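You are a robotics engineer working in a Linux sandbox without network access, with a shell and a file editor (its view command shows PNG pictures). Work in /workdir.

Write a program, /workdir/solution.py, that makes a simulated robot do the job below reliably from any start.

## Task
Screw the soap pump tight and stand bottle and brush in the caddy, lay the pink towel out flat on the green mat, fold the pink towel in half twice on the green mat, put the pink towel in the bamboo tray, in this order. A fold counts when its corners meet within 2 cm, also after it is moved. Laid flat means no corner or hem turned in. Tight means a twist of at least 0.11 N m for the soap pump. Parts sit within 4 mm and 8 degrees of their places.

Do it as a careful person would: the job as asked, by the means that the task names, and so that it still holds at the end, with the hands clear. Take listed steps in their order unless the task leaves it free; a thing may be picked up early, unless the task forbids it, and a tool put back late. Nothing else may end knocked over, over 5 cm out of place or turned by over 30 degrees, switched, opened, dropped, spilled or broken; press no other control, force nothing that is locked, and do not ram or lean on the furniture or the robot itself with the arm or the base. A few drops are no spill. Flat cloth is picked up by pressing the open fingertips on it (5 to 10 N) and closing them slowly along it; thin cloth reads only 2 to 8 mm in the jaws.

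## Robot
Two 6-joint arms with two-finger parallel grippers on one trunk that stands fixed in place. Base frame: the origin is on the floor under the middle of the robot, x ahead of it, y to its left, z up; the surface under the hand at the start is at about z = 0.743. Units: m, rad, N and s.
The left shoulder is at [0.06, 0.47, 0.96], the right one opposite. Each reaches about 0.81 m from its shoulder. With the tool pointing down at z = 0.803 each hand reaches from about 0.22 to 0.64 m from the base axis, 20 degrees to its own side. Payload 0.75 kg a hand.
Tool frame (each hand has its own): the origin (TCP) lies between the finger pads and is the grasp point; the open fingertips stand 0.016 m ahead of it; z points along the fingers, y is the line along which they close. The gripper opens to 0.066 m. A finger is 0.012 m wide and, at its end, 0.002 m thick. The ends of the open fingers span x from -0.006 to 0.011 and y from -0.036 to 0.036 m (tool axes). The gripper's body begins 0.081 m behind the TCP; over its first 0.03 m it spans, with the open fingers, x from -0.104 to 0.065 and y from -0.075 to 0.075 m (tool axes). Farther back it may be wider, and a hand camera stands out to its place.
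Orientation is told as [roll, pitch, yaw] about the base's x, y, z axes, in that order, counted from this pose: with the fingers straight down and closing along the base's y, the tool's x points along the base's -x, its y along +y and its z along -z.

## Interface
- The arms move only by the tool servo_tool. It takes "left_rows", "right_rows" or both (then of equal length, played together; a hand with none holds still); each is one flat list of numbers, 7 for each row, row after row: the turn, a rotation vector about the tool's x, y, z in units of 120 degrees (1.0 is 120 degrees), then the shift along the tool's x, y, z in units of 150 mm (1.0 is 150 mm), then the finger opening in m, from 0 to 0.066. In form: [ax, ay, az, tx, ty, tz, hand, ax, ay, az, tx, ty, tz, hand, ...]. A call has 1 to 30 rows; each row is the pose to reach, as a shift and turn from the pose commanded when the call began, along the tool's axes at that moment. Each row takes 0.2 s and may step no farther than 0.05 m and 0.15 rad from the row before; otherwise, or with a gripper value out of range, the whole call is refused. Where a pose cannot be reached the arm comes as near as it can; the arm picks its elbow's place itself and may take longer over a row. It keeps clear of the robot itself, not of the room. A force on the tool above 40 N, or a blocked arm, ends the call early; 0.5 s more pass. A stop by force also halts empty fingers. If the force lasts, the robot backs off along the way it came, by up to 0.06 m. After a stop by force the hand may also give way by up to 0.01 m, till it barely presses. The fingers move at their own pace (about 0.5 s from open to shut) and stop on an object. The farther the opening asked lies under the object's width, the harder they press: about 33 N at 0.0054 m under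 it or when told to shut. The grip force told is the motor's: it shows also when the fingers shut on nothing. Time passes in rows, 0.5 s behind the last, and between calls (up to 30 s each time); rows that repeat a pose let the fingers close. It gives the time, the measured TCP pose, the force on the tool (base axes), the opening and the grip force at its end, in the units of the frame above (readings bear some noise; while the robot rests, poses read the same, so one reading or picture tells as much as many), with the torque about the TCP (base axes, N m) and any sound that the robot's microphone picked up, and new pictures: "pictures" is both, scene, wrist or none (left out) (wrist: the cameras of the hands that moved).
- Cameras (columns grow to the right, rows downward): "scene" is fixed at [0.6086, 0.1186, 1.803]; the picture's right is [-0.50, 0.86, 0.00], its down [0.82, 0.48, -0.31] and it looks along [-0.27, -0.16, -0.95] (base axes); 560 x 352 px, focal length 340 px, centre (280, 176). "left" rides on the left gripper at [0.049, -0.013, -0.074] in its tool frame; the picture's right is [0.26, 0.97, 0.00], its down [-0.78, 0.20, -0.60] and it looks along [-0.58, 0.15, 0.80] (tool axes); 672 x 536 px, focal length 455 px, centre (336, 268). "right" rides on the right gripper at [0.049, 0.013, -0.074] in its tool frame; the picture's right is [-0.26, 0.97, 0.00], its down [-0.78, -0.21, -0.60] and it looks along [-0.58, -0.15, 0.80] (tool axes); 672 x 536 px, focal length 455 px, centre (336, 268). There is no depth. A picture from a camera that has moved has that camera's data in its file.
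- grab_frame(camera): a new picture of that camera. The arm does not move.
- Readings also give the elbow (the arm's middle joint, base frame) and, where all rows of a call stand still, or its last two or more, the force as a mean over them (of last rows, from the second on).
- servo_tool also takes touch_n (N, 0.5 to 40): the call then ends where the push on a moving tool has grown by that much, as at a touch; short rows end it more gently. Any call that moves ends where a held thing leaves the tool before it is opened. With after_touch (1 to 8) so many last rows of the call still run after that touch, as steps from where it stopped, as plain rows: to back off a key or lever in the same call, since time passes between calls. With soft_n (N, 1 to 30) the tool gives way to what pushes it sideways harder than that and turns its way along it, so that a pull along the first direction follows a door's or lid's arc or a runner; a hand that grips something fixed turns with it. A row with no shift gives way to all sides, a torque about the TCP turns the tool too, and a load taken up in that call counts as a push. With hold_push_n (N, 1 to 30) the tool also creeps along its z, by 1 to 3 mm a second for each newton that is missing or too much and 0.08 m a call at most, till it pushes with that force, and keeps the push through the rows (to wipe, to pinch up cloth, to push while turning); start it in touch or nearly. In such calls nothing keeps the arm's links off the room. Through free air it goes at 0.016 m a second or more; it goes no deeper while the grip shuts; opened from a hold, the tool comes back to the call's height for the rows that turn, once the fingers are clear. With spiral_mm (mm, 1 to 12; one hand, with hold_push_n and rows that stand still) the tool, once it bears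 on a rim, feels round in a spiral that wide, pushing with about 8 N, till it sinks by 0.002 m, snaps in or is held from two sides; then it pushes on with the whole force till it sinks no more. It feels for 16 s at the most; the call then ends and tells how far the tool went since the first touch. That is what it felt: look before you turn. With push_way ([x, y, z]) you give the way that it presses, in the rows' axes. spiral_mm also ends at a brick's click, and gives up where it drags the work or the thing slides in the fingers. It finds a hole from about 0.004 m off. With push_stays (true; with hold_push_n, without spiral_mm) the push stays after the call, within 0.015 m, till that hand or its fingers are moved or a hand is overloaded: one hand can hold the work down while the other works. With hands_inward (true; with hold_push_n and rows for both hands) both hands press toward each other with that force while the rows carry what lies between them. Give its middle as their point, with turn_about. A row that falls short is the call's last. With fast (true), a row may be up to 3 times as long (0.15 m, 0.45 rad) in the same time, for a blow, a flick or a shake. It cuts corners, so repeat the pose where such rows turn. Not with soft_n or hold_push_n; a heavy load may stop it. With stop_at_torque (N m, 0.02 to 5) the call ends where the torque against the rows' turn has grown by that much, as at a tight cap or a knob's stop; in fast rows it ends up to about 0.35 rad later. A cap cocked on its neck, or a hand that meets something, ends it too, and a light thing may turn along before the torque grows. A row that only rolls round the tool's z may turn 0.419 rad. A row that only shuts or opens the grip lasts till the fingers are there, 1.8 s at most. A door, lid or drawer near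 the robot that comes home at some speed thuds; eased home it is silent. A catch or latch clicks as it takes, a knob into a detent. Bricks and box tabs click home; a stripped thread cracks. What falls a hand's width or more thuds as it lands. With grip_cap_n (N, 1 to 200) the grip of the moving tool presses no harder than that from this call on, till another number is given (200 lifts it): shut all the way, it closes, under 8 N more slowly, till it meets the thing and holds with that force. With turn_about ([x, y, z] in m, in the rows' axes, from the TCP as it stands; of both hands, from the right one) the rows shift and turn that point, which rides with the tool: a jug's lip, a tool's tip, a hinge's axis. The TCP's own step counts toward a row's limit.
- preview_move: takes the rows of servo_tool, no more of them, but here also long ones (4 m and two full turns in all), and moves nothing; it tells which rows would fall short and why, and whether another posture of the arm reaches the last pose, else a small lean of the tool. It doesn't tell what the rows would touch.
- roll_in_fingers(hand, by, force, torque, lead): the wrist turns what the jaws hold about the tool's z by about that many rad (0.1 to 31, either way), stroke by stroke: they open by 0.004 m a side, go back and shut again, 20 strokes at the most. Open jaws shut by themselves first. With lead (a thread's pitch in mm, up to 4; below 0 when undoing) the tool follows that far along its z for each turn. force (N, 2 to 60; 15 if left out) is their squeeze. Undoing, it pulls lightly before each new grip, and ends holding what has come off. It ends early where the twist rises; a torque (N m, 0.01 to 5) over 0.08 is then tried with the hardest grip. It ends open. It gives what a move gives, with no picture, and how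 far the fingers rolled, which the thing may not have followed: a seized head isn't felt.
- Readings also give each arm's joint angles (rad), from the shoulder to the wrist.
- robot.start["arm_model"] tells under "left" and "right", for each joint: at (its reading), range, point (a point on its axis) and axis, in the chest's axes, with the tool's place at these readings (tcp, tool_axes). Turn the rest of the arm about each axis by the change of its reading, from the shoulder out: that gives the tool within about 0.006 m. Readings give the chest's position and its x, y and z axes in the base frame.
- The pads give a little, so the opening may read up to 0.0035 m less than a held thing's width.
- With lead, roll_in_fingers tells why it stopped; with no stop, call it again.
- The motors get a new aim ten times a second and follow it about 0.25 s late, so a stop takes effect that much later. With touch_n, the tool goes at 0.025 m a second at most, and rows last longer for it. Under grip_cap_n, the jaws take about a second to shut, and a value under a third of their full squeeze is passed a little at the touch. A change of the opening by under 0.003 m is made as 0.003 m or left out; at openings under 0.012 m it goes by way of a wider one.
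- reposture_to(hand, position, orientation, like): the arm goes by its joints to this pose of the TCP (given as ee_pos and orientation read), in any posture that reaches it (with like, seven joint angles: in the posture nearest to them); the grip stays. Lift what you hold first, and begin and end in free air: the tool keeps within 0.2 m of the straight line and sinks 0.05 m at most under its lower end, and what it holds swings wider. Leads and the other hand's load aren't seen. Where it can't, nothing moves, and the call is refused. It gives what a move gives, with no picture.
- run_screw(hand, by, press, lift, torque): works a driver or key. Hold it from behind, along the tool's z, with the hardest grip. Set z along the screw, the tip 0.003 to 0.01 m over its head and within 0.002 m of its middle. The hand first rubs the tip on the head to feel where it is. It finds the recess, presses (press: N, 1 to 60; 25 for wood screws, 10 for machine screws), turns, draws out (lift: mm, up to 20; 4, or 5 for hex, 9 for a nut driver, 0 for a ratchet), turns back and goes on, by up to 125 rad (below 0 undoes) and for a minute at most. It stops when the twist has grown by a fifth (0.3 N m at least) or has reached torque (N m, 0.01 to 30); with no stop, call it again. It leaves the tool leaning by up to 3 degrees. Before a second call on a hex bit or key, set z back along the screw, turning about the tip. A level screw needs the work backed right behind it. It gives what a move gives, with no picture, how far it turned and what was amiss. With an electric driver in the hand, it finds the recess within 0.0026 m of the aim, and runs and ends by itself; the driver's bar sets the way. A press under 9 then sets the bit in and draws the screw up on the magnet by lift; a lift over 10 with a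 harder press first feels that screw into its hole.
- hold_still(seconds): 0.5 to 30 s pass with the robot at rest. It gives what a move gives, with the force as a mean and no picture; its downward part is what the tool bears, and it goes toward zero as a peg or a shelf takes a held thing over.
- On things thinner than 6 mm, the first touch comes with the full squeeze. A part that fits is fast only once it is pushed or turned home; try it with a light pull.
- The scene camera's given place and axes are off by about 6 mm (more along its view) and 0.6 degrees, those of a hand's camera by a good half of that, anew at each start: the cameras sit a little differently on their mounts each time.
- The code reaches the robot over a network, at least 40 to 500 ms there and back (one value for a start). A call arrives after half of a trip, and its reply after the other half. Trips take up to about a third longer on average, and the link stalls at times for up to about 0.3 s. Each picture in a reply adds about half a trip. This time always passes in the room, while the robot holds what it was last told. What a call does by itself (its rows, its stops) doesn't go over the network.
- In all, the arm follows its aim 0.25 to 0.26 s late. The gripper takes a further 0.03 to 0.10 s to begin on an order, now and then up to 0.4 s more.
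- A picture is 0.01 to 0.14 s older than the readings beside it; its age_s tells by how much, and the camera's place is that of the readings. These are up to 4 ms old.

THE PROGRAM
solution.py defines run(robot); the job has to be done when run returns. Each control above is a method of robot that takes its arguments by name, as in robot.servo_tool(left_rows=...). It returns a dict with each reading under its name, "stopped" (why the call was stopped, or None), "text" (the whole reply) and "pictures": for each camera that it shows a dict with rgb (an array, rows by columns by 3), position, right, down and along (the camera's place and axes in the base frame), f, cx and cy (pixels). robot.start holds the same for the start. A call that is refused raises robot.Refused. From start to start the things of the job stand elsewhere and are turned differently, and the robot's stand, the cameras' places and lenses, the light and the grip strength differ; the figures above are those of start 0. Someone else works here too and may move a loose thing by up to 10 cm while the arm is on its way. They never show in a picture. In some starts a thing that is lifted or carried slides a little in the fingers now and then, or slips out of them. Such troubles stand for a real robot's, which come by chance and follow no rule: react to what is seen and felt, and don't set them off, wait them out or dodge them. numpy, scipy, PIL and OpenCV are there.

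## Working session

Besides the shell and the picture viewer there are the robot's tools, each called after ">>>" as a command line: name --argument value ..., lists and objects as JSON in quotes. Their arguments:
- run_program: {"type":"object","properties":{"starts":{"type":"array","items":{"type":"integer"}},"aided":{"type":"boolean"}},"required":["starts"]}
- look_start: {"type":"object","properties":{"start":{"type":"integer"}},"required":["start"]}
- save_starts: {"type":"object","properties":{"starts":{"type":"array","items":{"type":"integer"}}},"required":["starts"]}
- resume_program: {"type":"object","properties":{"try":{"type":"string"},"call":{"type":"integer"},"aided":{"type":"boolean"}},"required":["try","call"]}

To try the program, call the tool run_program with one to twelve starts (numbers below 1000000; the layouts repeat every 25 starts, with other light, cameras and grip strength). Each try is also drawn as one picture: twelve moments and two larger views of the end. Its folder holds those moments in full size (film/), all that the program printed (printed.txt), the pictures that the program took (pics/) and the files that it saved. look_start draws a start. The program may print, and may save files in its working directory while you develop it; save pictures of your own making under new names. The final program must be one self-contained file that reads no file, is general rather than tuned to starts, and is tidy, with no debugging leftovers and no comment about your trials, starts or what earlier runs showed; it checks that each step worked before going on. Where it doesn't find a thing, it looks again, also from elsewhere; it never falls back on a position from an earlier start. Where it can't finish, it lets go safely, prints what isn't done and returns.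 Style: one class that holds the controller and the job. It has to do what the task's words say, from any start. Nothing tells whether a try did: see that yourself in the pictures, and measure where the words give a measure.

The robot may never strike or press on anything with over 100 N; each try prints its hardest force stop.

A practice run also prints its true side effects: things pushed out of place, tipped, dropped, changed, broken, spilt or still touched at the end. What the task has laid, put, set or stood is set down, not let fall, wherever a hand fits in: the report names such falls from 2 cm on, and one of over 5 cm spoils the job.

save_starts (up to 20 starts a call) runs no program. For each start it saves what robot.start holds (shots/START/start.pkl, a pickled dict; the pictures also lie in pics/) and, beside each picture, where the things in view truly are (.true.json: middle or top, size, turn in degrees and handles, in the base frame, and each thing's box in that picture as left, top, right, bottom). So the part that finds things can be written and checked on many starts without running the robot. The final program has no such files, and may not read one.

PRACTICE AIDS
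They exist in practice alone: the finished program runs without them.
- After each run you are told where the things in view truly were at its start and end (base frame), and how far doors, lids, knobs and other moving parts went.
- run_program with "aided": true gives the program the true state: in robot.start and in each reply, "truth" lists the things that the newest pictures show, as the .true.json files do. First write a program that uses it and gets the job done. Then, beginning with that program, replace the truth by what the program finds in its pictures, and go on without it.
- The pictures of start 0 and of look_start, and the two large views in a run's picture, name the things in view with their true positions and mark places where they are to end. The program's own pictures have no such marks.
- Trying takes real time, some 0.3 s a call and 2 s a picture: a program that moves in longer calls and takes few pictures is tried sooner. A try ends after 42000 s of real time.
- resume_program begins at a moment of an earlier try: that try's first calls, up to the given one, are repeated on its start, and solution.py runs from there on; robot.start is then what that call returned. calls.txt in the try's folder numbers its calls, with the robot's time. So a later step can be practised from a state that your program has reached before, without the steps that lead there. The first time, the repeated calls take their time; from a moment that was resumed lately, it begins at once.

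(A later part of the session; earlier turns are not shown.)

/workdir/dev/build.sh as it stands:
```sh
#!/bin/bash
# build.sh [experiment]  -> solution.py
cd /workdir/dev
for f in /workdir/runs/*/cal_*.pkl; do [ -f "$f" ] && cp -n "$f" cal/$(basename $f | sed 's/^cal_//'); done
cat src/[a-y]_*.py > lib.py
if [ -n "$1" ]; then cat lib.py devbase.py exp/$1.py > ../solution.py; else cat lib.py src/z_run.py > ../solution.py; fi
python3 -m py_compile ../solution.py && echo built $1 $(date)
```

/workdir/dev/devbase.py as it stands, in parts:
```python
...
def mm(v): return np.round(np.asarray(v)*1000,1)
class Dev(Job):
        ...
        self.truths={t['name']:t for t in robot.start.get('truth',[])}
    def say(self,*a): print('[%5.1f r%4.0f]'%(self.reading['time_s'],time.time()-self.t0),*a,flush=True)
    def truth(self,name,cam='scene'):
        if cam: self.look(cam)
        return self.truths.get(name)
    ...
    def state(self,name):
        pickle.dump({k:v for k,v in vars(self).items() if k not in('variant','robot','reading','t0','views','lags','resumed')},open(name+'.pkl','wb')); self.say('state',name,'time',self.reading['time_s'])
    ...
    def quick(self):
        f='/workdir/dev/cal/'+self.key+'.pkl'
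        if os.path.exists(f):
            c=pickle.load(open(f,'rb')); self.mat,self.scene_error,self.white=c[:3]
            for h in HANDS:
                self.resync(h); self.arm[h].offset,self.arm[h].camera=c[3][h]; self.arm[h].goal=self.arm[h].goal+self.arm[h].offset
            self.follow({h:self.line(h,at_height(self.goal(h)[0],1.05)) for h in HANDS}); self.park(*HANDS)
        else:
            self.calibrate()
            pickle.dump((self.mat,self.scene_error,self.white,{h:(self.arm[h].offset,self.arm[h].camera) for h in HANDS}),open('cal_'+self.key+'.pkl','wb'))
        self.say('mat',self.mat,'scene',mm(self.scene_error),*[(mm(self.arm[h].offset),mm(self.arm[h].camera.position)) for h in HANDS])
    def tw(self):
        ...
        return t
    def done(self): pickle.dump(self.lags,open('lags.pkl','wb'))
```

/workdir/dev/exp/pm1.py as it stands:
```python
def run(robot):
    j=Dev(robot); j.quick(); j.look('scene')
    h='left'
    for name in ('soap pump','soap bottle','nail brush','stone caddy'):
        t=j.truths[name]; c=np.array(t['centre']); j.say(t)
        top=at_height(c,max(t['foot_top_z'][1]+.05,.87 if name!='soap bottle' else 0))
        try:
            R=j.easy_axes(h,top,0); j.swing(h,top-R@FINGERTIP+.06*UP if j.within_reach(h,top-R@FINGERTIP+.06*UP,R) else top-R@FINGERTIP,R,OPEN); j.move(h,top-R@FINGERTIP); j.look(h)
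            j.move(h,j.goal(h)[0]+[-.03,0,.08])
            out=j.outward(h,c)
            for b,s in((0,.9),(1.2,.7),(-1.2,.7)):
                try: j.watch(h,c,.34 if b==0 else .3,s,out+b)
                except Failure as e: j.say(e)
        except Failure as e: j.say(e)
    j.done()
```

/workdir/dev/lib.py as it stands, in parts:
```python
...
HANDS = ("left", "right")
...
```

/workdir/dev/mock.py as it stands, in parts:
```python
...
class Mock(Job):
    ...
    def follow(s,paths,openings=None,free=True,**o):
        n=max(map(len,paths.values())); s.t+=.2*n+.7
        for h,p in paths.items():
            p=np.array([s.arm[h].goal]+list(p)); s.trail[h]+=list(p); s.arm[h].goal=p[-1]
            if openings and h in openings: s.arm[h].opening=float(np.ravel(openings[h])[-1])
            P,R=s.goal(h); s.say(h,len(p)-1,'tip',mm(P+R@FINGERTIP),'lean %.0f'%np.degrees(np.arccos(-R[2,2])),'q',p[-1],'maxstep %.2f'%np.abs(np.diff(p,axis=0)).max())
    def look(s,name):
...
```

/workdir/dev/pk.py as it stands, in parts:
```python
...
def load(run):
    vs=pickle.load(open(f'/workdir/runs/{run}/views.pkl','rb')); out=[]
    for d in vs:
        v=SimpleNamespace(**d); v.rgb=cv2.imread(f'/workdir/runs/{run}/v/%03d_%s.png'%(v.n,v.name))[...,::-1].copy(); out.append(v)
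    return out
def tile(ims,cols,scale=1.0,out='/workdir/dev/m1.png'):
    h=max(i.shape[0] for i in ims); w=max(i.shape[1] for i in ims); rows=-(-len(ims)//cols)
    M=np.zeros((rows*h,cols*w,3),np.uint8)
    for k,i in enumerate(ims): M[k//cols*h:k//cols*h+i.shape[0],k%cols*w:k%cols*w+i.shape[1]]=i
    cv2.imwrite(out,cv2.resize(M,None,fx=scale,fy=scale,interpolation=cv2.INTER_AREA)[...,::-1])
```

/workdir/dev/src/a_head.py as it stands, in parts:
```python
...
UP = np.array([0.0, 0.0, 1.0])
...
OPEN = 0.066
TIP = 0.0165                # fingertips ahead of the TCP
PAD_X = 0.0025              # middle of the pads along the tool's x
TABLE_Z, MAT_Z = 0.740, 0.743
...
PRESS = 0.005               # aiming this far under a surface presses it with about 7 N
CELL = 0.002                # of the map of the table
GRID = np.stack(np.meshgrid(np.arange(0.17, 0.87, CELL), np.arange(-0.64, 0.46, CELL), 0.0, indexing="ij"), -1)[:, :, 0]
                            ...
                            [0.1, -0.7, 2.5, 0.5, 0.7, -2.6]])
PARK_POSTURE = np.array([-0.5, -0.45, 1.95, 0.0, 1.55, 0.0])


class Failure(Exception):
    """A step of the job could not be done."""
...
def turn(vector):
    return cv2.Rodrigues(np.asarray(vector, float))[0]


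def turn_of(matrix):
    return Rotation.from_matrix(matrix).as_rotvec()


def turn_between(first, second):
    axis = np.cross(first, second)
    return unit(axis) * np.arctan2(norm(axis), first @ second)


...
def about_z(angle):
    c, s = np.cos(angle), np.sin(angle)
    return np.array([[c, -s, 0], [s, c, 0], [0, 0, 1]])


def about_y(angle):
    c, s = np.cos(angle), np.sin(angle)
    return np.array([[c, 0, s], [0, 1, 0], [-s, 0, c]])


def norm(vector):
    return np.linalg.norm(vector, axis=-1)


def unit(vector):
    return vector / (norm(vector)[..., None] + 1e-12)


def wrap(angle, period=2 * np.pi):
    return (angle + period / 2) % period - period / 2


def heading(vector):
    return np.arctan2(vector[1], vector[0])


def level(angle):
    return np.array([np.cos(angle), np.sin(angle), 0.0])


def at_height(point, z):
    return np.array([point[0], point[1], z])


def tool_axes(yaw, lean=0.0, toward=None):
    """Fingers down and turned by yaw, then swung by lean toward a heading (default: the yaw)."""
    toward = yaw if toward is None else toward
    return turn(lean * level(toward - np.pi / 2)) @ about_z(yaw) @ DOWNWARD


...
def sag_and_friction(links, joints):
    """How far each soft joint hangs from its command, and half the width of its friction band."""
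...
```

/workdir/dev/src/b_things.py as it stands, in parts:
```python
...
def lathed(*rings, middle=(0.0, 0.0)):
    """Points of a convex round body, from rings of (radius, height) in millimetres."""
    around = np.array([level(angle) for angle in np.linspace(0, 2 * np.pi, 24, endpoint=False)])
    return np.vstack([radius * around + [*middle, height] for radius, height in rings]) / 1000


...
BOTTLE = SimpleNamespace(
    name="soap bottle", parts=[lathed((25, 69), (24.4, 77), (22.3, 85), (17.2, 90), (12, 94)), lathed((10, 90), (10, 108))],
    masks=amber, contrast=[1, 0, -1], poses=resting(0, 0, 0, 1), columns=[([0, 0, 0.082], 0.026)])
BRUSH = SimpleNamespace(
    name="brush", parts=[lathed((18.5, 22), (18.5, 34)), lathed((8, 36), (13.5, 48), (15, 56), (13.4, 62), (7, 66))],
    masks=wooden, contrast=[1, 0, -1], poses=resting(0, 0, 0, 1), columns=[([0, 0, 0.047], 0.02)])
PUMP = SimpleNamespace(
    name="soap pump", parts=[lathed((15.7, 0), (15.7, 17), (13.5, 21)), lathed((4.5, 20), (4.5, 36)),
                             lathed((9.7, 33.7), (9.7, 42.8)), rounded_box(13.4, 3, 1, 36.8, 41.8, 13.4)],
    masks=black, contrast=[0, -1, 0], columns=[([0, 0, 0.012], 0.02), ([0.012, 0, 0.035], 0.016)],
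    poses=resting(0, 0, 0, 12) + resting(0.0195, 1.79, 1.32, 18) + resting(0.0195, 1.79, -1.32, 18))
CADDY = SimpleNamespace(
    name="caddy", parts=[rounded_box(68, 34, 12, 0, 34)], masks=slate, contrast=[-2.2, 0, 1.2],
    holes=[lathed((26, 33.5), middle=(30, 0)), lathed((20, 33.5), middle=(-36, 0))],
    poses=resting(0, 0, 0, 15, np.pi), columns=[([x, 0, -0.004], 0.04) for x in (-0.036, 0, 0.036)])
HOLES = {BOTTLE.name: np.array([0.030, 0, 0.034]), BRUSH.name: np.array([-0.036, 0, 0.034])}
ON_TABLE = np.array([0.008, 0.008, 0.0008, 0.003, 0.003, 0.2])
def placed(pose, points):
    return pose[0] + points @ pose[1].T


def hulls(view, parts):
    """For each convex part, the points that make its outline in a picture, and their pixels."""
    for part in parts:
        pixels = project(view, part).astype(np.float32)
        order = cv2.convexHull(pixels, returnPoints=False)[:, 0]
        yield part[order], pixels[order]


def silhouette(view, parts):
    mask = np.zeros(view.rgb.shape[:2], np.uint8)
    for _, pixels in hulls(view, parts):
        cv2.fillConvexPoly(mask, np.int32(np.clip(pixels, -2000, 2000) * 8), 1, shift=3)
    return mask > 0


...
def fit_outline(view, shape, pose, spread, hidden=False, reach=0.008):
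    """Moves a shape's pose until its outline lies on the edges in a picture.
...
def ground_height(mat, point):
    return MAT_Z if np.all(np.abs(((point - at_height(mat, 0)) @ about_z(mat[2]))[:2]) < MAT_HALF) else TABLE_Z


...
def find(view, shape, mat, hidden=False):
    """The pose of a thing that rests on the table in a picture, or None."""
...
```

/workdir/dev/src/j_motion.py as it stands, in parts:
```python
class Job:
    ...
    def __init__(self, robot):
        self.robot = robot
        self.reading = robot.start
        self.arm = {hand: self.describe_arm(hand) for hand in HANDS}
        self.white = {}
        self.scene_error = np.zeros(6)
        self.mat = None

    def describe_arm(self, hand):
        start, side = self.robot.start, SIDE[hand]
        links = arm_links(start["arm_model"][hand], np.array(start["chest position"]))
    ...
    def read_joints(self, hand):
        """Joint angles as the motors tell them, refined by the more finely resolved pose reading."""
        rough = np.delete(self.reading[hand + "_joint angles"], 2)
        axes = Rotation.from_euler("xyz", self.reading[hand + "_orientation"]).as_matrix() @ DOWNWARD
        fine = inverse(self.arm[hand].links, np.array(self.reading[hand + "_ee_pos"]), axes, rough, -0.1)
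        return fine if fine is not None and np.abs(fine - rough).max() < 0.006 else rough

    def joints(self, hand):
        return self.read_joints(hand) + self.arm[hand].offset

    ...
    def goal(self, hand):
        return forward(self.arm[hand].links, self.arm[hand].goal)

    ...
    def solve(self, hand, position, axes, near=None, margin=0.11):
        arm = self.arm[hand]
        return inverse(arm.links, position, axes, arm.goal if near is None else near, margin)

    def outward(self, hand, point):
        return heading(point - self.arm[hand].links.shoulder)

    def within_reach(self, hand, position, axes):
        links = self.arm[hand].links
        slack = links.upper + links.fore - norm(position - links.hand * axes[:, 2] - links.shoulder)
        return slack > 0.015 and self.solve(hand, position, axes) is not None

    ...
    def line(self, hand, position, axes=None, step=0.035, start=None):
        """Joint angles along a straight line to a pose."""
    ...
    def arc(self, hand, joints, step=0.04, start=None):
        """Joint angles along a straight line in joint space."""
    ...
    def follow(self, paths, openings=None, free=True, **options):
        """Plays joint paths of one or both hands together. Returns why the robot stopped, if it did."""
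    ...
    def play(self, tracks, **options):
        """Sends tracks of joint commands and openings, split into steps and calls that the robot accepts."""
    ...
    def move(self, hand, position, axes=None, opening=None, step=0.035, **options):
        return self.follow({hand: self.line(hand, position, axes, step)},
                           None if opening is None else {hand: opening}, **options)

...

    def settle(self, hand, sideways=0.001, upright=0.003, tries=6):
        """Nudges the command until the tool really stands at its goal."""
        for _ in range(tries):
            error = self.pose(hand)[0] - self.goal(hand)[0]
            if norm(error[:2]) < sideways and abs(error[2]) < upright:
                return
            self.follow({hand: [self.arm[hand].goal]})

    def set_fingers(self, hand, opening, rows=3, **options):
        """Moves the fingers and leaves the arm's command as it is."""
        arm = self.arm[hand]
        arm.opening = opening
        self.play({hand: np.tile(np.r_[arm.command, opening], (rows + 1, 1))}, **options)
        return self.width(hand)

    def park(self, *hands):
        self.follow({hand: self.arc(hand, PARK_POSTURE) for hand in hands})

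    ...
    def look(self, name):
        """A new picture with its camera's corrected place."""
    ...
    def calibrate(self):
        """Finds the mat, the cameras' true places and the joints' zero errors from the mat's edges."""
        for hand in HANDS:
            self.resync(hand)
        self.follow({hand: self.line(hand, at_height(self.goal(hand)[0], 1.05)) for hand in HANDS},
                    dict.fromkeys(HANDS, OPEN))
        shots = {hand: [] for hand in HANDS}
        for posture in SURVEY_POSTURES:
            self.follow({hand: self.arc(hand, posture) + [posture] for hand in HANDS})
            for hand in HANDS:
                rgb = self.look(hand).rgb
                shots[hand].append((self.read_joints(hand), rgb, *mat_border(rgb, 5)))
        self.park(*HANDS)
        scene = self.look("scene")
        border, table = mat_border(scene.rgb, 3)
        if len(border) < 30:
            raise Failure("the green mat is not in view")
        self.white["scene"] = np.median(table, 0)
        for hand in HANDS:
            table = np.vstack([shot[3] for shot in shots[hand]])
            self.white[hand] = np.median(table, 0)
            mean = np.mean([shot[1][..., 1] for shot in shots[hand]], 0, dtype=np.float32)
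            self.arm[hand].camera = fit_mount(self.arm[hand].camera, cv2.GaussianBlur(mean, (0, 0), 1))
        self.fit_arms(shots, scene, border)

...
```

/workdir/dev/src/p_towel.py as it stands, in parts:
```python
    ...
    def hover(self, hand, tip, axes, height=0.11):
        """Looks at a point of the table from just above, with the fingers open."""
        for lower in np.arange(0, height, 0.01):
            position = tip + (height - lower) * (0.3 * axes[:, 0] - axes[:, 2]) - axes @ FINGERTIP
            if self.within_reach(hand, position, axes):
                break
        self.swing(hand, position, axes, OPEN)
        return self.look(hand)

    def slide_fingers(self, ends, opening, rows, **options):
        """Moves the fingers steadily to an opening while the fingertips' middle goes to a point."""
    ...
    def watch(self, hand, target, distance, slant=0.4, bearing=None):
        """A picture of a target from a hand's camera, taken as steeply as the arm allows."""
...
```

```bash
cd /workdir/dev; python3 - <<'E'
s=open('src/b_things.py').read()
s=s.replace('''HOLES = {''','''SHAPES = {shape.name: shape for shape in (CADDY, BOTTLE, BRUSH, PUMP)}
HOLES = {''')
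s=s.replace('''def hulls(view''','''def in_frame(frame, pose):
    return (pose[0] - frame[0]) @ frame[1], frame[1].T @ pose[1]


def compose(frame, pose):
    return placed(frame, pose[0]), frame[1] @ pose[1]


def gripper_points(opening):
    """Points on the fingers, the body and the camera of a gripper (tool axes)."""
    fingers = [[x, side * (opening / 2 + y), TIP - h] for h in np.arange(0, 0.095, 0.012) for side in (1, -1)
               for x in (-0.003 - 0.37 * h, 0.009 + 0.2 * h) for y in (0, 0.002 + 0.42 * h)]
    body = [[x, y, z] for x in np.linspace(-0.104, 0.065, 8) for y in np.linspace(-0.075, 0.075, 7) for z in (-0.081, -0.13)]
    return np.array(fingers + body + [[x, y, -0.062] for x in (0.04, 0.065) for y in (-0.03, 0, 0.03)])


def hulls(view''')
open('src/b_things.py','w').write(s)
s=open('src/a_head.py').read()
s=s.replace('''CELL = 0.002''','''SAFE_Z = 0.94               # above everything on the table
PLATFORM_X, PLATFORM_Z = 0.175, 0.84
CELL = 0.002''')
s=s.replace('''PARK_POSTURE = np.array([-0.5, -0.45, 1.95, 0.0, 1.55, 0.0])
''','''PARK_POSTURE = np.array([-0.5, -0.45, 1.95, 0.0, 1.55, 0.0])
# Spots on the mat that suit the arms' reach: for the bottle, and for the pump lying and standing.
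BOTTLE_SPOT, LYING_SPOT, STANDING_SPOT = np.array([[0.33, 0.02, MAT_Z], [0.37, 0.185, MAT_Z], [0.46, 0.125, MAT_Z]])
''')
open('src/a_head.py','w').write(s)
s=open('src/j_motion.py').read()
s=s.replace("        self.mat = None\n","        self.mat = None\n        self.things = {}\n        self.held = None\n")
s=s.replace('''    def settle(self''','''    def travel(self, hand, position, axes, opening=None):
        """Goes to a pose over the top of whatever stands on the table."""
        here, frame = self.goal(hand)
        if norm((position - here)[:2]) < 0.03 and norm(turn_of(axes @ frame.T)) < 0.3 and self.arm[hand].sure:
            return self.move(hand, position, axes, opening)
        if here[2] < SAFE_Z - 0.01:
            self.move(hand, self.pulled_in(hand, at_height(here, SAFE_Z), frame), step=0.045)
        self.swing(hand, self.pulled_in(hand, at_height(position, max(position[2], SAFE_Z)), axes), axes, opening)
        if position[2] < SAFE_Z:
            self.move(hand, position)

    def pulled_in(self, hand, position, axes):
        """A position, brought nearer to the shoulder if it is out of reach."""
        for pull in np.arange(0, 0.15, 0.005):
            nearer = position - pull * level(self.outward(hand, position))
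            if self.within_reach(hand, nearer, axes):
                return nearer
        return position

    def settle(self''')
s=s.replace('''        self.play({hand: np.tile(np.r_[arm.command, opening], (rows + 1, 1))}, **options)
        return self.width(hand)
''','''        self.play({hand: np.tile(np.r_[arm.command, opening], (rows + 1, 1))}, **options)
        if "hold_push_n" in options:
            arm.goal = self.joints(hand)
        return self.width(hand)
''')
open('src/j_motion.py','w').write(s)
s=open('src/p_towel.py').read()
s=s.replace('''        self.swing(hand, position, axes, OPEN)
        return self.look(hand)

    def on_mat''','''        self.travel(hand, position, axes, OPEN)
        return self.look(hand)

    def on_mat''')
open('src/p_towel.py','w').write(s)
E
cat > src/m_things.py <<'E'

    # ------------------------------------------------------------ finding, taking and setting down the small things

    def drawn(self, view, name, pose=None):
        """The part of a picture that a thing covers, with a margin."""
        parts = [placed(pose or self.things[name], part) for part in SHAPES[name].parts]
        return cv2.dilate(silhouette(view, parts).view(np.uint8), np.ones((5, 5), np.uint8)) > 0

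    def notice(self, view, shape):
        """Notes where a thing rests, if a picture shows it."""
        hidden = shape is PUMP and CADDY.name in self.things and self.drawn(view, CADDY.name)
        pose = find(view, shape, self.mat, hidden)
        if pose is not None:
            self.things[shape.name] = pose
        self.seen(shape, pose)
        return pose is not None

    def middle(self, shape):
        return placed(self.things[shape.name], np.vstack(shape.parts).mean(0))

    def locate(self, shape):
        """Looks for a thing where it was last, then with the scene camera, then all over the table."""
        def close_look(spot):
            distance = norm((spot - self.arm["left"].links.shoulder)[:2])
            return self.notice(self.watch("left", spot, 0.3, np.clip(2 * distance - 0.45, 0, 0.4)), shape)

        if shape.name in self.things and close_look(self.middle(shape)):
            return
        self.park("left")
        if self.notice(self.look("scene"), shape) and close_look(self.middle(shape)):
            return
        for x, y in ((0.3, 0.4), (0.47, 0.4), (0.64, 0.4), (0.64, 0.22), (0.47, 0.22), (0.3, 0.22), (0.3, 0.03), (0.47, 0.03)):
            if close_look(np.array([x, y, TABLE_Z + 0.03])) and close_look(self.middle(shape)):
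                return
        raise Failure(f"the {shape.name} was not found")

    def columns(self, but):
        """Upright cylinders (x, y, top, radius) that hold the small things, except one."""
        return np.array([[*placed(pose, np.array(middle)) + radius * UP, radius] for name, pose in self.things.items()
                         if name != but.name for middle, radius in SHAPES[name].columns]).reshape(-1, 4)

    def has_room(self, position, axes, opening, shape, margin):
        """Whether the left hand can come to a pose from above without touching anything but a thing."""
        if not all(self.within_reach("left", position + rise * UP, axes) for rise in (0, 0.035)):
            return False
        points, columns = placed((position, axes), gripper_points(opening)), self.columns(shape)
        beside = norm(points[:, None, :2] - columns[:, :2]) - columns[:, 3]
        platform = np.maximum(points[:, 0] - PLATFORM_X, points[:, 2] - PLATFORM_Z)
        return (np.all(np.maximum(beside, 2 * (points[:, 2:] - columns[:, 2])) > margin) and platform.min() > margin
                and points[:, 2].min() > ground_height(self.mat, position) + 0.001)

    def upright_grips(self, shape, feet, grip, opening):
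        """Tool poses with one common lean that hold a round thing standing at each of several places."""
        for margin in (0.014, 0.007, 0.0):
            for lean in np.radians(sorted(range(-32, 53, 4), key=lambda lean: abs(lean - 1))):
                poses = []
                for foot in feet:
                    frames = (tool_axes(self.outward("left", foot) + spin, lean)
                              for spin in np.radians(sorted(range(-135, 136, 15), key=abs)))
                    options = ((foot + grip[0] * UP - axes @ [PAD_X, 0, grip[1]], axes) for axes in frames)
                    poses.append(next((pose for pose in options if self.has_room(*pose, opening, shape, margin)), None))
                if all(poses):
                    return poses
        raise Failure(f"there is no room to hold the {shape.name}")

    def take(self, shape, plan, opening, force, hover):
        """Grips a thing with the left hand as a plan for its pose says, following it if it is moved meanwhile."""
        for _ in range(8):
            position, axes = plan(self.things[shape.name])
            self.travel("left", self.pulled_in("left", position - hover * axes[:, 2] + 0.012 * axes[:, 0], axes), axes, opening)
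            for _ in range(2):
                if not self.notice(self.look("left"), shape):
                    self.locate(shape)
                    break
                target, frame = plan(self.things[shape.name])
                if norm(target - position) > 0.012 or norm(turn_of(frame @ axes.T)) > 0.3:
                    break
                position, axes = target, frame
                self.move("left", position - 0.8 * hover * axes[:, 2], axes)
            else:
                if self.close_on(shape, position, axes, force):
                    return
                self.set_fingers("left", opening)
                self.move("left", self.goal("left")[0] - 0.8 * hover * axes[:, 2])
                self.locate(shape)
        raise Failure(f"the {shape.name} could not be picked up")

    def close_on(self, shape, position, axes, force):
        """The last stretch of a grip, corrected by a look between the fingers."""
        expected = self.things[shape.name]
        if self.move("left", position, axes, step=0.006, touch_n=12):
            return False
        pose, quality = fit_outline(self.look("left"), shape, expected, ON_TABLE * [1, 1, 1, 1, 1, 0.3], reach=0.005)
        self.seen(shape, pose, quality)
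        if quality < 0.4:
            return False
        middle = np.vstack(shape.parts).mean(0)
        self.move("left", position + at_height(placed(pose, middle) - placed(expected, middle), 0))
        self.settle("left", 0.0012, 0.002, 4)
        origin, frame = in_frame(self.pose("left"), pose)
        width = self.set_fingers("left", 0.0, 7, grip_cap_n=force)
        self.say("grip", shape.name, mm(width), mm(origin))
        self.held = origin - np.array([0, origin[1] + frame[1, 2] * -(origin @ frame[:, 2]), 0]), frame
        self.things[shape.name] = pose
        return abs(width - shape.width) < 0.005

    def foot(self):
        return placed(self.pose("left"), self.held[0])

    def check_hold(self, shape):
        self.things[shape.name] = compose(self.pose("left"), self.held)
        if self.width("left") < shape.width - 0.008:
            raise Failure(f"the {shape.name} slipped from the fingers")

    def carry(self, shape, position, axes, radius):
        """Carries a thing to above a tool pose, by the way on which it can stay lowest."""
        start, first = self.goal("left")
        columns, swing = self.columns(shape), heading((axes @ first.T)[:, 0])
        spin = self.spin("left") + swing - wrap(self.outward("left", position) - self.outward("left", start))
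        swing += wrap(spin) - spin
        under = start[2] - min(placed(compose((start, first), self.held), np.vstack(shape.parts))[:, 2].min(), self.foot()[2])
        shares = np.linspace(0, 1, 2 + int(max(norm(position - start) / 0.022, abs(swing) / 0.12)))
        aside = np.cross(unit(at_height(position - start, 0)), UP)
        options = []
        for bow in np.linspace(-0.16, 0.16, 9):
            points = start + shares[:, None] * (position - start) + bow * np.sin(np.pi * shares)[:, None] * aside
            feet = points + [(about_z(share * swing) @ first) @ self.held[0] for share in shares]
            near = norm(feet[:, None, :2] - columns[:, :2]) < columns[:, 3] + radius + 0.02
            floor = np.where(near, columns[:, 2], MAT_Z).max(1, initial=MAT_Z) + 0.012 + under
            floor[-1] = max(floor[-1], position[2])
            points[:, 2] = (floor - 0.02 * np.maximum(np.abs(np.subtract.outer(*[np.arange(len(floor))] * 2)) - 1, 0)).max(1)
            frames = [about_z(share * swing) @ first for share in shares]
            fine = all(self.has_room(point, frame, shape.width, shape, 0.004) for point, frame in zip(points[1:-1], frames[1:-1]))
            options.append((points[:, 2].mean() + 0.05 * abs(bow) + (not fine), points, frames))
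        cost, points, frames = min(options, key=lambda option: option[0])
        if cost > 1.5:
            points, frames = options[4][1:]
            points[:, 2] = np.maximum(points[:, 2], columns[:, 2].max() + 0.015 + under)
        path = []
        for point, frame in zip(points, frames):
            path += self.line("left", self.pulled_in("left", point, frame), frame, 0.033, path[-1] if path else None)
        self.follow({"left": path})
        self.check_hold(shape)

    def set_down(self, shape, position, opening):
        """Lowers what the left hand holds until it rests, and lets go."""
        self.move("left", position + 0.004 * UP, step=0.01)
        self.settle("left", 0.003, 0.0015, 3)
        self.check_hold(shape)
        self.move("left", position - 0.002 * UP, step=0.003, free=False)
        self.let_go(shape, opening)

    def let_go(self, shape, opening):
        self.things[shape.name] = compose(self.pose("left"), self.held)
        self.set_fingers("left", opening, 4)
        here, axes = self.goal("left")
        self.move("left", self.pulled_in("left", here - 0.07 * axes[:, 2], axes), step=0.02)
        self.held = None

    def seat(self, shape, base, mouth, depth):
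        """Lowers the held thing's foot on to a spot of another thing (in that thing's axes), and in by a depth."""
        def aim(rise):
            axes = self.goal("left")[1]
            axes = turn(turn_between((axes @ self.held[1])[:, 2], UP)) @ axes
            return placed(self.things[base.name], mouth) + rise * UP - axes @ self.held[0], axes

        for rise in (0.03, 0.012):
            position, axes = aim(rise)
            self.move("left", position, axes)
            view = self.look("left")
            self.check_hold(shape)
            pose, quality = fit_outline(view, shape, self.things[shape.name], [0.003] * 3 + [0.01] * 3, reach=0.004)
            self.seen(shape, pose, quality, self.things[shape.name])
            hidden = self.drawn(view, shape.name, pose) | (shape is not PUMP and self.cover(view, shape, pose))
            found, quality = fit_outline(view, base, self.things[base.name], ON_TABLE * [1, 1, 1, 1, 1, 0.3], hidden)
            self.seen(base, found, quality, self.things[base.name])
            if quality < 0.4:
                raise Failure(f"the {base.name} is not where it was")
            self.things[base.name] = found
        self.move("left", *aim(0.004), step=0.01)
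        self.settle("left", 0.0006, 0.002, 8)
        top = placed(self.things[base.name], mouth)[2]
        self.truth_line(shape, base)
        self.move("left", self.goal("left")[0] - (depth + 0.007) * UP, step=0.003, free=False, touch_n=8)
        self.say("sunk", mm(top - self.foot()[2])); self.truth_line(shape, base)
        if top - self.foot()[2] < depth - 0.004:
            self.set_fingers("left", 0.0, hold_push_n=10, spiral_mm=5, push_way=(-UP @ self.goal("left")[1]).tolist())
            self.say("spiral", mm(top - self.foot()[2]), self.reading["text"][:300]); self.truth_line(shape, base)
        return top - self.foot()[2]

    def cover(self, view, shape, pose):
        """The part of a picture behind the lower part of the bottle or the brush, and behind the pump on top."""
        parts = [lathed((27, 0), (27, 80)), lathed((18, 90), (18, 140))] if shape is BOTTLE else [lathed((21, 0), (21, 34))]
        return silhouette(view, [placed(pose, part) for part in parts])

    # ------------------------------------------------------------ the pump, the bottle and the brush

    def fetch_bottle(self):
        """Stands the bottle on the mat, where both hands reach it."""
        def plan(pose):
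            return self.upright_grips(BOTTLE, [pose[0], BOTTLE_SPOT], (0.06, 0.0), OPEN)[0]

        self.take(BOTTLE, plan, OPEN, 20, 0.085)
        axes = self.upright_grips(BOTTLE, [self.things[BOTTLE.name][0], BOTTLE_SPOT], (0.06, 0.0), OPEN)[1][1]
        axes = about_z(heading((axes @ self.goal("left")[1].T)[:, 0])) @ self.goal("left")[1]
        position = BOTTLE_SPOT - axes @ self.held[0]
        self.carry(BOTTLE, position, axes, 0.025)
        self.set_down(BOTTLE, position, OPEN)

    def lay_pump(self):
        """Lays the pump on the mat with its head pointing away from the left shoulder."""
        def plan(pose):
            collar, along = placed(pose, 0.011 * UP), heading(pose[1][:, 2])
            out = self.outward("left", collar)
            for margin in (0.008, 0.0):
                for off, lean in sorted(((off, lean) for off in (0, -15, 15, -30, 30, -75, 75) for lean in range(0, 45, 4)),
                                        key=lambda option: 1.5 * abs(option[0]) + option[1]):
                    axes = tool_axes(along + np.radians(off), np.radians(lean), out)
                    for rise in (0.0, 0.003, 0.006):
                        position = collar + rise * UP - axes @ [PAD_X, 0, 0.007]
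                        if self.has_room(position, axes, 0.048, PUMP, margin):
                            return position, axes
            raise Failure("there is no room to hold the soap pump")

        self.take(PUMP, plan, 0.048, 12, 0.06)
        pose = compose(self.goal("left"), self.held)
        swing = about_z(self.outward("left", LYING_SPOT) - heading(pose[1][:, 2]))
        axes = swing @ self.goal("left")[1]
        position = LYING_SPOT + (self.things[PUMP.name][0][2] - ground_height(self.mat, pose[0])) * UP - axes @ self.held[0]
        self.carry(PUMP, position, axes, 0.04)
        self.set_down(PUMP, position, 0.048)

    def stand_pump(self):
        """Takes the lying pump with the hand leaning back, and swings it upright."""
        pose = self.things[PUMP.name]
        axes = tool_axes(heading(pose[1][:, 2]), np.radians(-38))
        position = placed(pose, 0.0125 * UP) - axes @ [PAD_X, 0, 0.008]
        self.travel("left", position - 0.04 * axes[:, 2], axes, 0.05)
        if not self.close_on(PUMP, position, axes, 8):
            raise Failure("the soap pump could not be picked up")
        frame = tool_axes(self.outward("left", STANDING_SPOT), np.radians(50))
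        rim = lathed((15.7, 0)) @ self.held[1].T + self.held[0]
        end = at_height(STANDING_SPOT - frame @ self.held[0], MAT_Z - (rim @ frame.T)[:, 2].min())
        path = self.line("left", position + 0.03 * UP)
        self.follow({"left": path + self.arc("left", self.solve("left", end + 0.025 * UP, frame), start=path[-1])})
        self.set_down(PUMP, end, 0.055)

    def hold_bottle(self):
        """The right hand grips the bottle from the side."""
        foot = self.things[BOTTLE.name][0]
        axes = tool_axes(self.outward("right", foot), np.radians(70))
        grip = 0.05 * UP - axes @ [PAD_X, 0, 0.004]
        self.travel("right", foot + grip - 0.075 * axes[:, 2], axes, OPEN)
        for back in (0.035, 0.0):
            pose, quality = fit_outline(self.look("right"), BOTTLE, self.things[BOTTLE.name], ON_TABLE, reach=0.012)
            self.seen(BOTTLE, pose, quality, self.things[BOTTLE.name])
            if quality < 0.4:
                raise Failure("the soap bottle is not where it was")
            self.move("right", pose[0] + grip - back * axes[:, 2], step=0.012)
        self.settle("right")
        if abs(self.set_fingers("right", 0.0, 7, grip_cap_n=20) - BOTTLE.width) > 0.005:
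            raise Failure("the soap bottle could not be held")

    def release_bottle(self):
        self.set_fingers("right", OPEN)
        here, axes = self.goal("right")
        self.move("right", here - 0.08 * axes[:, 2], step=0.02)
        self.move("right", at_height(self.goal("right")[0], SAFE_Z))
        self.park("right")

    def take_pump(self):
        """Takes the standing pump by its collar, with the nozzle between the fingers."""
        def plan(pose):
            out = self.outward("left", pose[0])
            for lean in np.radians(np.arange(0, 30, 4)):
                axes = tool_axes(out + wrap(heading(pose[1][:, 0]) - out, np.pi), lean, out)
                position = pose[0] + 0.02 * UP
                if self.has_room(position, axes, 0.055, PUMP, 0.002):
                    return position, axes
            raise Failure("there is no room to hold the soap pump")

        self.take(PUMP, plan, 0.055, 15, 0.065)

    def put_pump_on(self):
        neck = np.array([0, 0, 0.108])
        mouth = placed(self.things[BOTTLE.name], neck)
        first = self.goal("left")[1]
        axes = about_z(self.outward("left", mouth) + 0.5 - heading(-first[:, 0])) @ first
        self.carry(PUMP, mouth + 0.03 * UP - axes @ self.held[0], axes, 0.03)
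        return self.seat(PUMP, BOTTLE, neck, 0.008)

    def put_in_caddy(self, shape, radius, axes):
        mouth = placed(self.things[CADDY.name], HOLES[shape.name])
        axes = about_z(heading((axes @ self.goal("left")[1].T)[:, 0])) @ self.goal("left")[1]
        self.carry(shape, mouth + 0.03 * UP - axes @ self.held[0], axes, radius)
        sunk = self.seat(shape, CADDY, HOLES[shape.name], 0.027)
        self.let_go(shape, shape.width + 0.018)
        return sunk
E
python3 - <<'E'
s=open('/workdir/dev/src/b_things.py').read()
s=s.replace('name="soap bottle", ','name="soap bottle", width=0.049, ').replace('name="brush", ','name="brush", width=0.029, ').replace('name="soap pump", ','name="soap pump", width=0.031, ')
open('/workdir/dev/src/b_things.py','w').write(s)
s=open('/workdir/dev/devbase.py').read()
s=s.replace("    def done(self)",'''    def true_pose(self,shape):
        t=self.truths.get({'brush':'nail brush','caddy':'stone caddy'}.get(shape.name,shape.name))
        return t
    def seen(self,shape,pose,quality=None,before=None):
        t=self.true_pose(shape)
        if pose is None: self.say('  see',shape.name,'NONE'); return
        c=placed(pose,np.array({'soap pump':[.0055,0,.0215],'caddy':[0,0,.017],'brush':[0,0,.033]}.get(shape.name,[0,0,.054])))
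        self.say('  see',shape.name,mm(pose[0]).tolist(),'tilt %.0f'%np.degrees(np.arccos(np.clip(pose[1][2,2],-1,1))),'err',t and mm(c-t['centre']).tolist(),'' if quality is None else 'q %.2f'%quality,'' if before is None else 'moved %s'%mm(pose[0]-before[0]).tolist())
    def truth_line(self,*shapes):
        if not self.truths: return
        self.look('left'); self.say('  true',*[(s.name[-5:],np.int32(mm(t['centre'])).tolist(),t['yaw'],t['tilt']) for s in shapes for t in [self.true_pose(s)] if t],'F',self.reading['left_contact_force'],'T',self.reading['left_ft_torque'])
    def done(self)''')
open('/workdir/dev/devbase.py','w').write(s)
E
cat > exp/pm2.py <<'E'
def roll(j,angle,opening,sink=0,**o):
    a=j.arm['left']; n=int(abs(angle)/.4)+1
    if o: n=int(abs(angle)/.25)+1
    rows=np.array([[0,0,angle*k/n/np.radians(120),0,0,sink*k/n/.15,opening] for k in range(1,n+1)])
    q0=j.read_joints('left')[5]
    j.reading=j.robot.servo_tool(left_rows=rows.ravel().tolist(),**o); a.opening=opening
    q=j.read_joints('left'); a.command=q-sag_and_friction(a.links,q)[0]; a.goal=j.joints('left'); a.sure=False; a.way=np.zeros(6)
    j.say('roll %.2f'%((q[5]-q0)*a.links.sense[5]),'z',mm(j.pose('left')[0]),'w',mm(j.width('left')),'F',j.reading['left_contact_force'],'T',j.reading['left_ft_torque'],(j.reading['stopped'] or '')[:150],'REACH' if 'reach' in j.reading['text'] else '','SOUND' if 'sound' in j.reading['text'] else '')
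    return j.reading['stopped']
def screw(j):
    if j.variant%2:
        for k in range(3):
            j.reading=j.robot.roll_in_fingers(hand='left',by=15,force=15,torque=.2,lead=3); j.say(j.reading['text'][:420]); j.truth_line(PUMP,BOTTLE)
            if 'twist' in j.reading['text'] or j.reading['stopped']: break
        roll(j,.01,OPEN); return
    for k in range(12):
        s=roll(j,np.pi,0,.002,stop_at_torque=.2); j.truth_line(PUMP,BOTTLE)
        if s: break
        j.set_fingers('left',OPEN); roll(j,-np.pi,OPEN); j.set_fingers('left',0,7)
    j.set_fingers('left',OPEN)
def run(robot):
    j=Dev(robot); j.quick()
    try:
        v=j.look('scene')
        for s in SHAPES.values(): j.notice(v,s)
        j.locate(BOTTLE); j.fetch_bottle(); j.truth_line(BOTTLE)
        j.locate(PUMP)
        if j.things[PUMP.name][1][2,2]<.9:
            j.lay_pump(); j.locate(PUMP); j.stand_pump(); j.locate(PUMP); j.truth_line(PUMP)
        j.take_pump(); j.hold_bottle(); j.put_pump_on(); j.state('on'); screw(j)
        j.move('left',j.goal('left')[0]+.06*UP); j.release_bottle(); j.truth_line(PUMP,BOTTLE)
        del j.things[PUMP.name]; BOTTLE.columns=[([0,0,.111],.028)]
        j.locate(CADDY)
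        for shape,grip,opening,hover,r in((BOTTLE,(.064,.008),OPEN,.1,.025),(BRUSH,(.055,.006),.05,.06,.02)):
            j.locate(shape); hole=placed(j.things[CADDY.name],HOLES[shape.name])-.028*UP
            plan=lambda pose:j.upright_grips(shape,[pose[0],hole],grip,opening)
            j.take(shape,lambda pose:plan(pose)[0],opening,20,hover)
            j.put_in_caddy(shape,r,plan(j.things[shape.name])[1][1]); j.truth_line(shape,CADDY)
        j.travel('left',j.goal('left')[0]+.1*UP,j.goal('left')[1]); j.park('left')
    except Failure as e: j.say('FAIL',e)
    j.done()
E
rm -rf cal/*; rm -f /workdir/runs/*/cal_*.pkl; ./build.sh pm2
cat > /tmp/t2.py <<'E'
import sys,json,glob,time; sys.path.insert(0,'/workdir/dev')
from mock import *
exec(open('/workdir/dev/exp/pm2.py').read())
lib.fit_outline=lambda v,s,p,*a,**k:(p,1)
class M2(Mock):
    def notice(s,v,sh): return True
    def seen(s,*a): pass
    def truth_line(s,*a): pass
    def pose(s,h): return s.goal(h)
    def width(s,h): return s.w if s.arm[h].opening==0 else s.arm[h].opening
    def drawn(s,*a): return False
    def cover(s,*a): return False
    def resync(s,h): pass
for st in range(25):
    T={t['name']:t for t in json.load(open(glob.glob(f'/workdir/shots/{st}/pics/*scene*.true.json')[0]))['things']}
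    if len(T)<8: continue
    j=M2((*T['green mat']['top'][:2],0)); j.loud=st==int(sys.argv[1]); t0=time.time()
    P=lambda n:at_height(T[n]['centre'],.74); BOTTLE.columns=[([0,0,.082],.026)]
    R=about_z(np.radians(T['soap pump']['yaw']-49))@about_y(1.79)@about_z(1.32)
    j.things={'caddy':(P('stone caddy'),about_z(np.radians(T['stone caddy']['yaw']+90))),'soap bottle':(P('soap bottle'),np.eye(3)),'brush':(P('nail brush'),np.eye(3)),'soap pump':(at_height(np.array(T['soap pump']['centre'])-R@[.0055,0,.0215],.7595),R)}
    try:
        j.w=.049; j.locate(BOTTLE); j.fetch_bottle(); j.w=.031; j.locate(PUMP); j.lay_pump(); j.locate(PUMP); j.stand_pump()
        j.things['soap pump']=(STANDING_SPOT,about_z(j.outward('left',STANDING_SPOT)+1.57)); j.locate(PUMP); j.take_pump(); j.w=.049; j.hold_bottle(); j.w=.031; j.put_pump_on(); j.move('left',j.goal('left')[0]+.06*UP); j.release_bottle()
        del j.things[PUMP.name]; BOTTLE.columns=[([0,0,.111],.028)]; j.locate(CADDY); o=[]
        for shape,grip,opening,hover,r in((BOTTLE,(.064,.008),OPEN,.1,.025),(BRUSH,(.055,.006),.05,.06,.02)):
            j.w=shape.width; j.locate(shape); hole=placed(j.things[CADDY.name],HOLES[shape.name])-.028*UP
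            plan=lambda pose:j.upright_grips(shape,[pose[0],hole],grip,opening)
            j.take(shape,lambda pose:plan(pose)[0],opening,20,hover); R=plan(j.things[shape.name])[1][1]
            j.put_in_caddy(shape,r,R); o+=[round(np.degrees(np.arccos(-R[2,2]))),round(np.degrees(j.spin('left')))]
        print(st,'ok t=%.0f cpu %.1f'%(j.t,time.time()-t0),o,'maxstep %.2f'%np.abs(np.diff(j.trail['left'],axis=0)).max())
    except Failure as e:
        import traceback; print(st,'FAIL',e,[f.name for f in traceback.extract_tb(e.__traceback__)])
E
python3 /tmp/t2.py -1
```

```text
built pm2 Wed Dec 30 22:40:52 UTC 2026
0 ok t=189 cpu 0.5 [0, 0, 12, 19] maxstep 0.21
1 ok t=194 cpu 0.4 [0, 0, 8, 35] maxstep 0.18
2 ok t=184 cpu 0.4 [0, 0, 8, 34] maxstep 0.18
3 ok t=191 cpu 0.5 [0, 0, 12, 0] maxstep 0.19
4 ok t=185 cpu 0.4 [0, 0, 12, -83] maxstep 0.21
5 ok t=179 cpu 0.3 [0, 0, 8, 35] maxstep 0.20
6 ok t=197 cpu 0.4 [0, 0, 8, 68] maxstep 0.18
7 ok t=186 cpu 0.3 [0, 0, 8, 17] maxstep 0.18
9 ok t=191 cpu 0.4 [0, 0, 8, 0] maxstep 0.19
10 ok t=184 cpu 0.4 [0, 0, 8, 35] maxstep 0.23
12 ok t=184 cpu 0.3 [0, 0, 8, 51] maxstep 0.18
15 ok t=185 cpu 0.3 [0, 0, 8, 34] maxstep 0.18
16 ok t=189 cpu 0.4 [0, 0, 16, -144] maxstep 0.18
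17 ok t=180 cpu 0.3 [0, 0, 8, 35] maxstep 0.19
18 ok t=185 cpu 0.4 [0, 0, 8, 34] maxstep 0.23
19 ok t=191 cpu 0.4 [0, 0, 8, 0] maxstep 0.18
20 ok t=182 cpu 0.3 [0, 0, 8, 51] maxstep 0.18
22 ok t=184 cpu 0.3 [0, 0, 8, -17] maxstep 0.18
23 ok t=201 cpu 0.5 [0, 0, 12, 19] maxstep 0.18
24 ok t=190 cpu 0.3 [0, 0, 8, 34] maxstep 0.18/workdir/dev/mock.py:25: RuntimeWarning: invalid value encountered in arccos
  P,R=s.goal(h); s.say(h,len(p)-1,'tip',mm(P+R@FINGERTIP),'lean %.0f'%np.degrees(np.arccos(-R[2,2])),'q',p[-1],'maxstep %.2f'%np.abs(np.diff(p,axis=0)).max())
```

```bash
cd /workdir/dev; python3 - <<'E'
s=open('devbase.py').read()
s=s.replace("""    def say(self,*a): print('[%5.1f r%4.0f]'%(self.reading['time_s'],time.time()-self.t0),*a,flush=True)""","""    def say(self,*a):
        with open('log.txt','a') as f: print('[%5.1f]'%self.reading['time_s'],*a,file=f)
        if a and str(a[0]).isupper() and a[0]!='TOWEL': print('[%5.1f r%4.0f]'%(self.reading['time_s'],time.time()-self.t0),*a,flush=True)""")
s=s.replace("""        self.say('mat',self.mat,'scene',mm(self.scene_error),*[(mm(self.arm[h].offset),mm(self.arm[h].camera.position)) for h in HANDS])""","""        self.say('mat',self.mat)""")
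open('devbase.py','w').write(s)
E
./build.sh pm2
```

```text
built pm2 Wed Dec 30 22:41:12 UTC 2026
```

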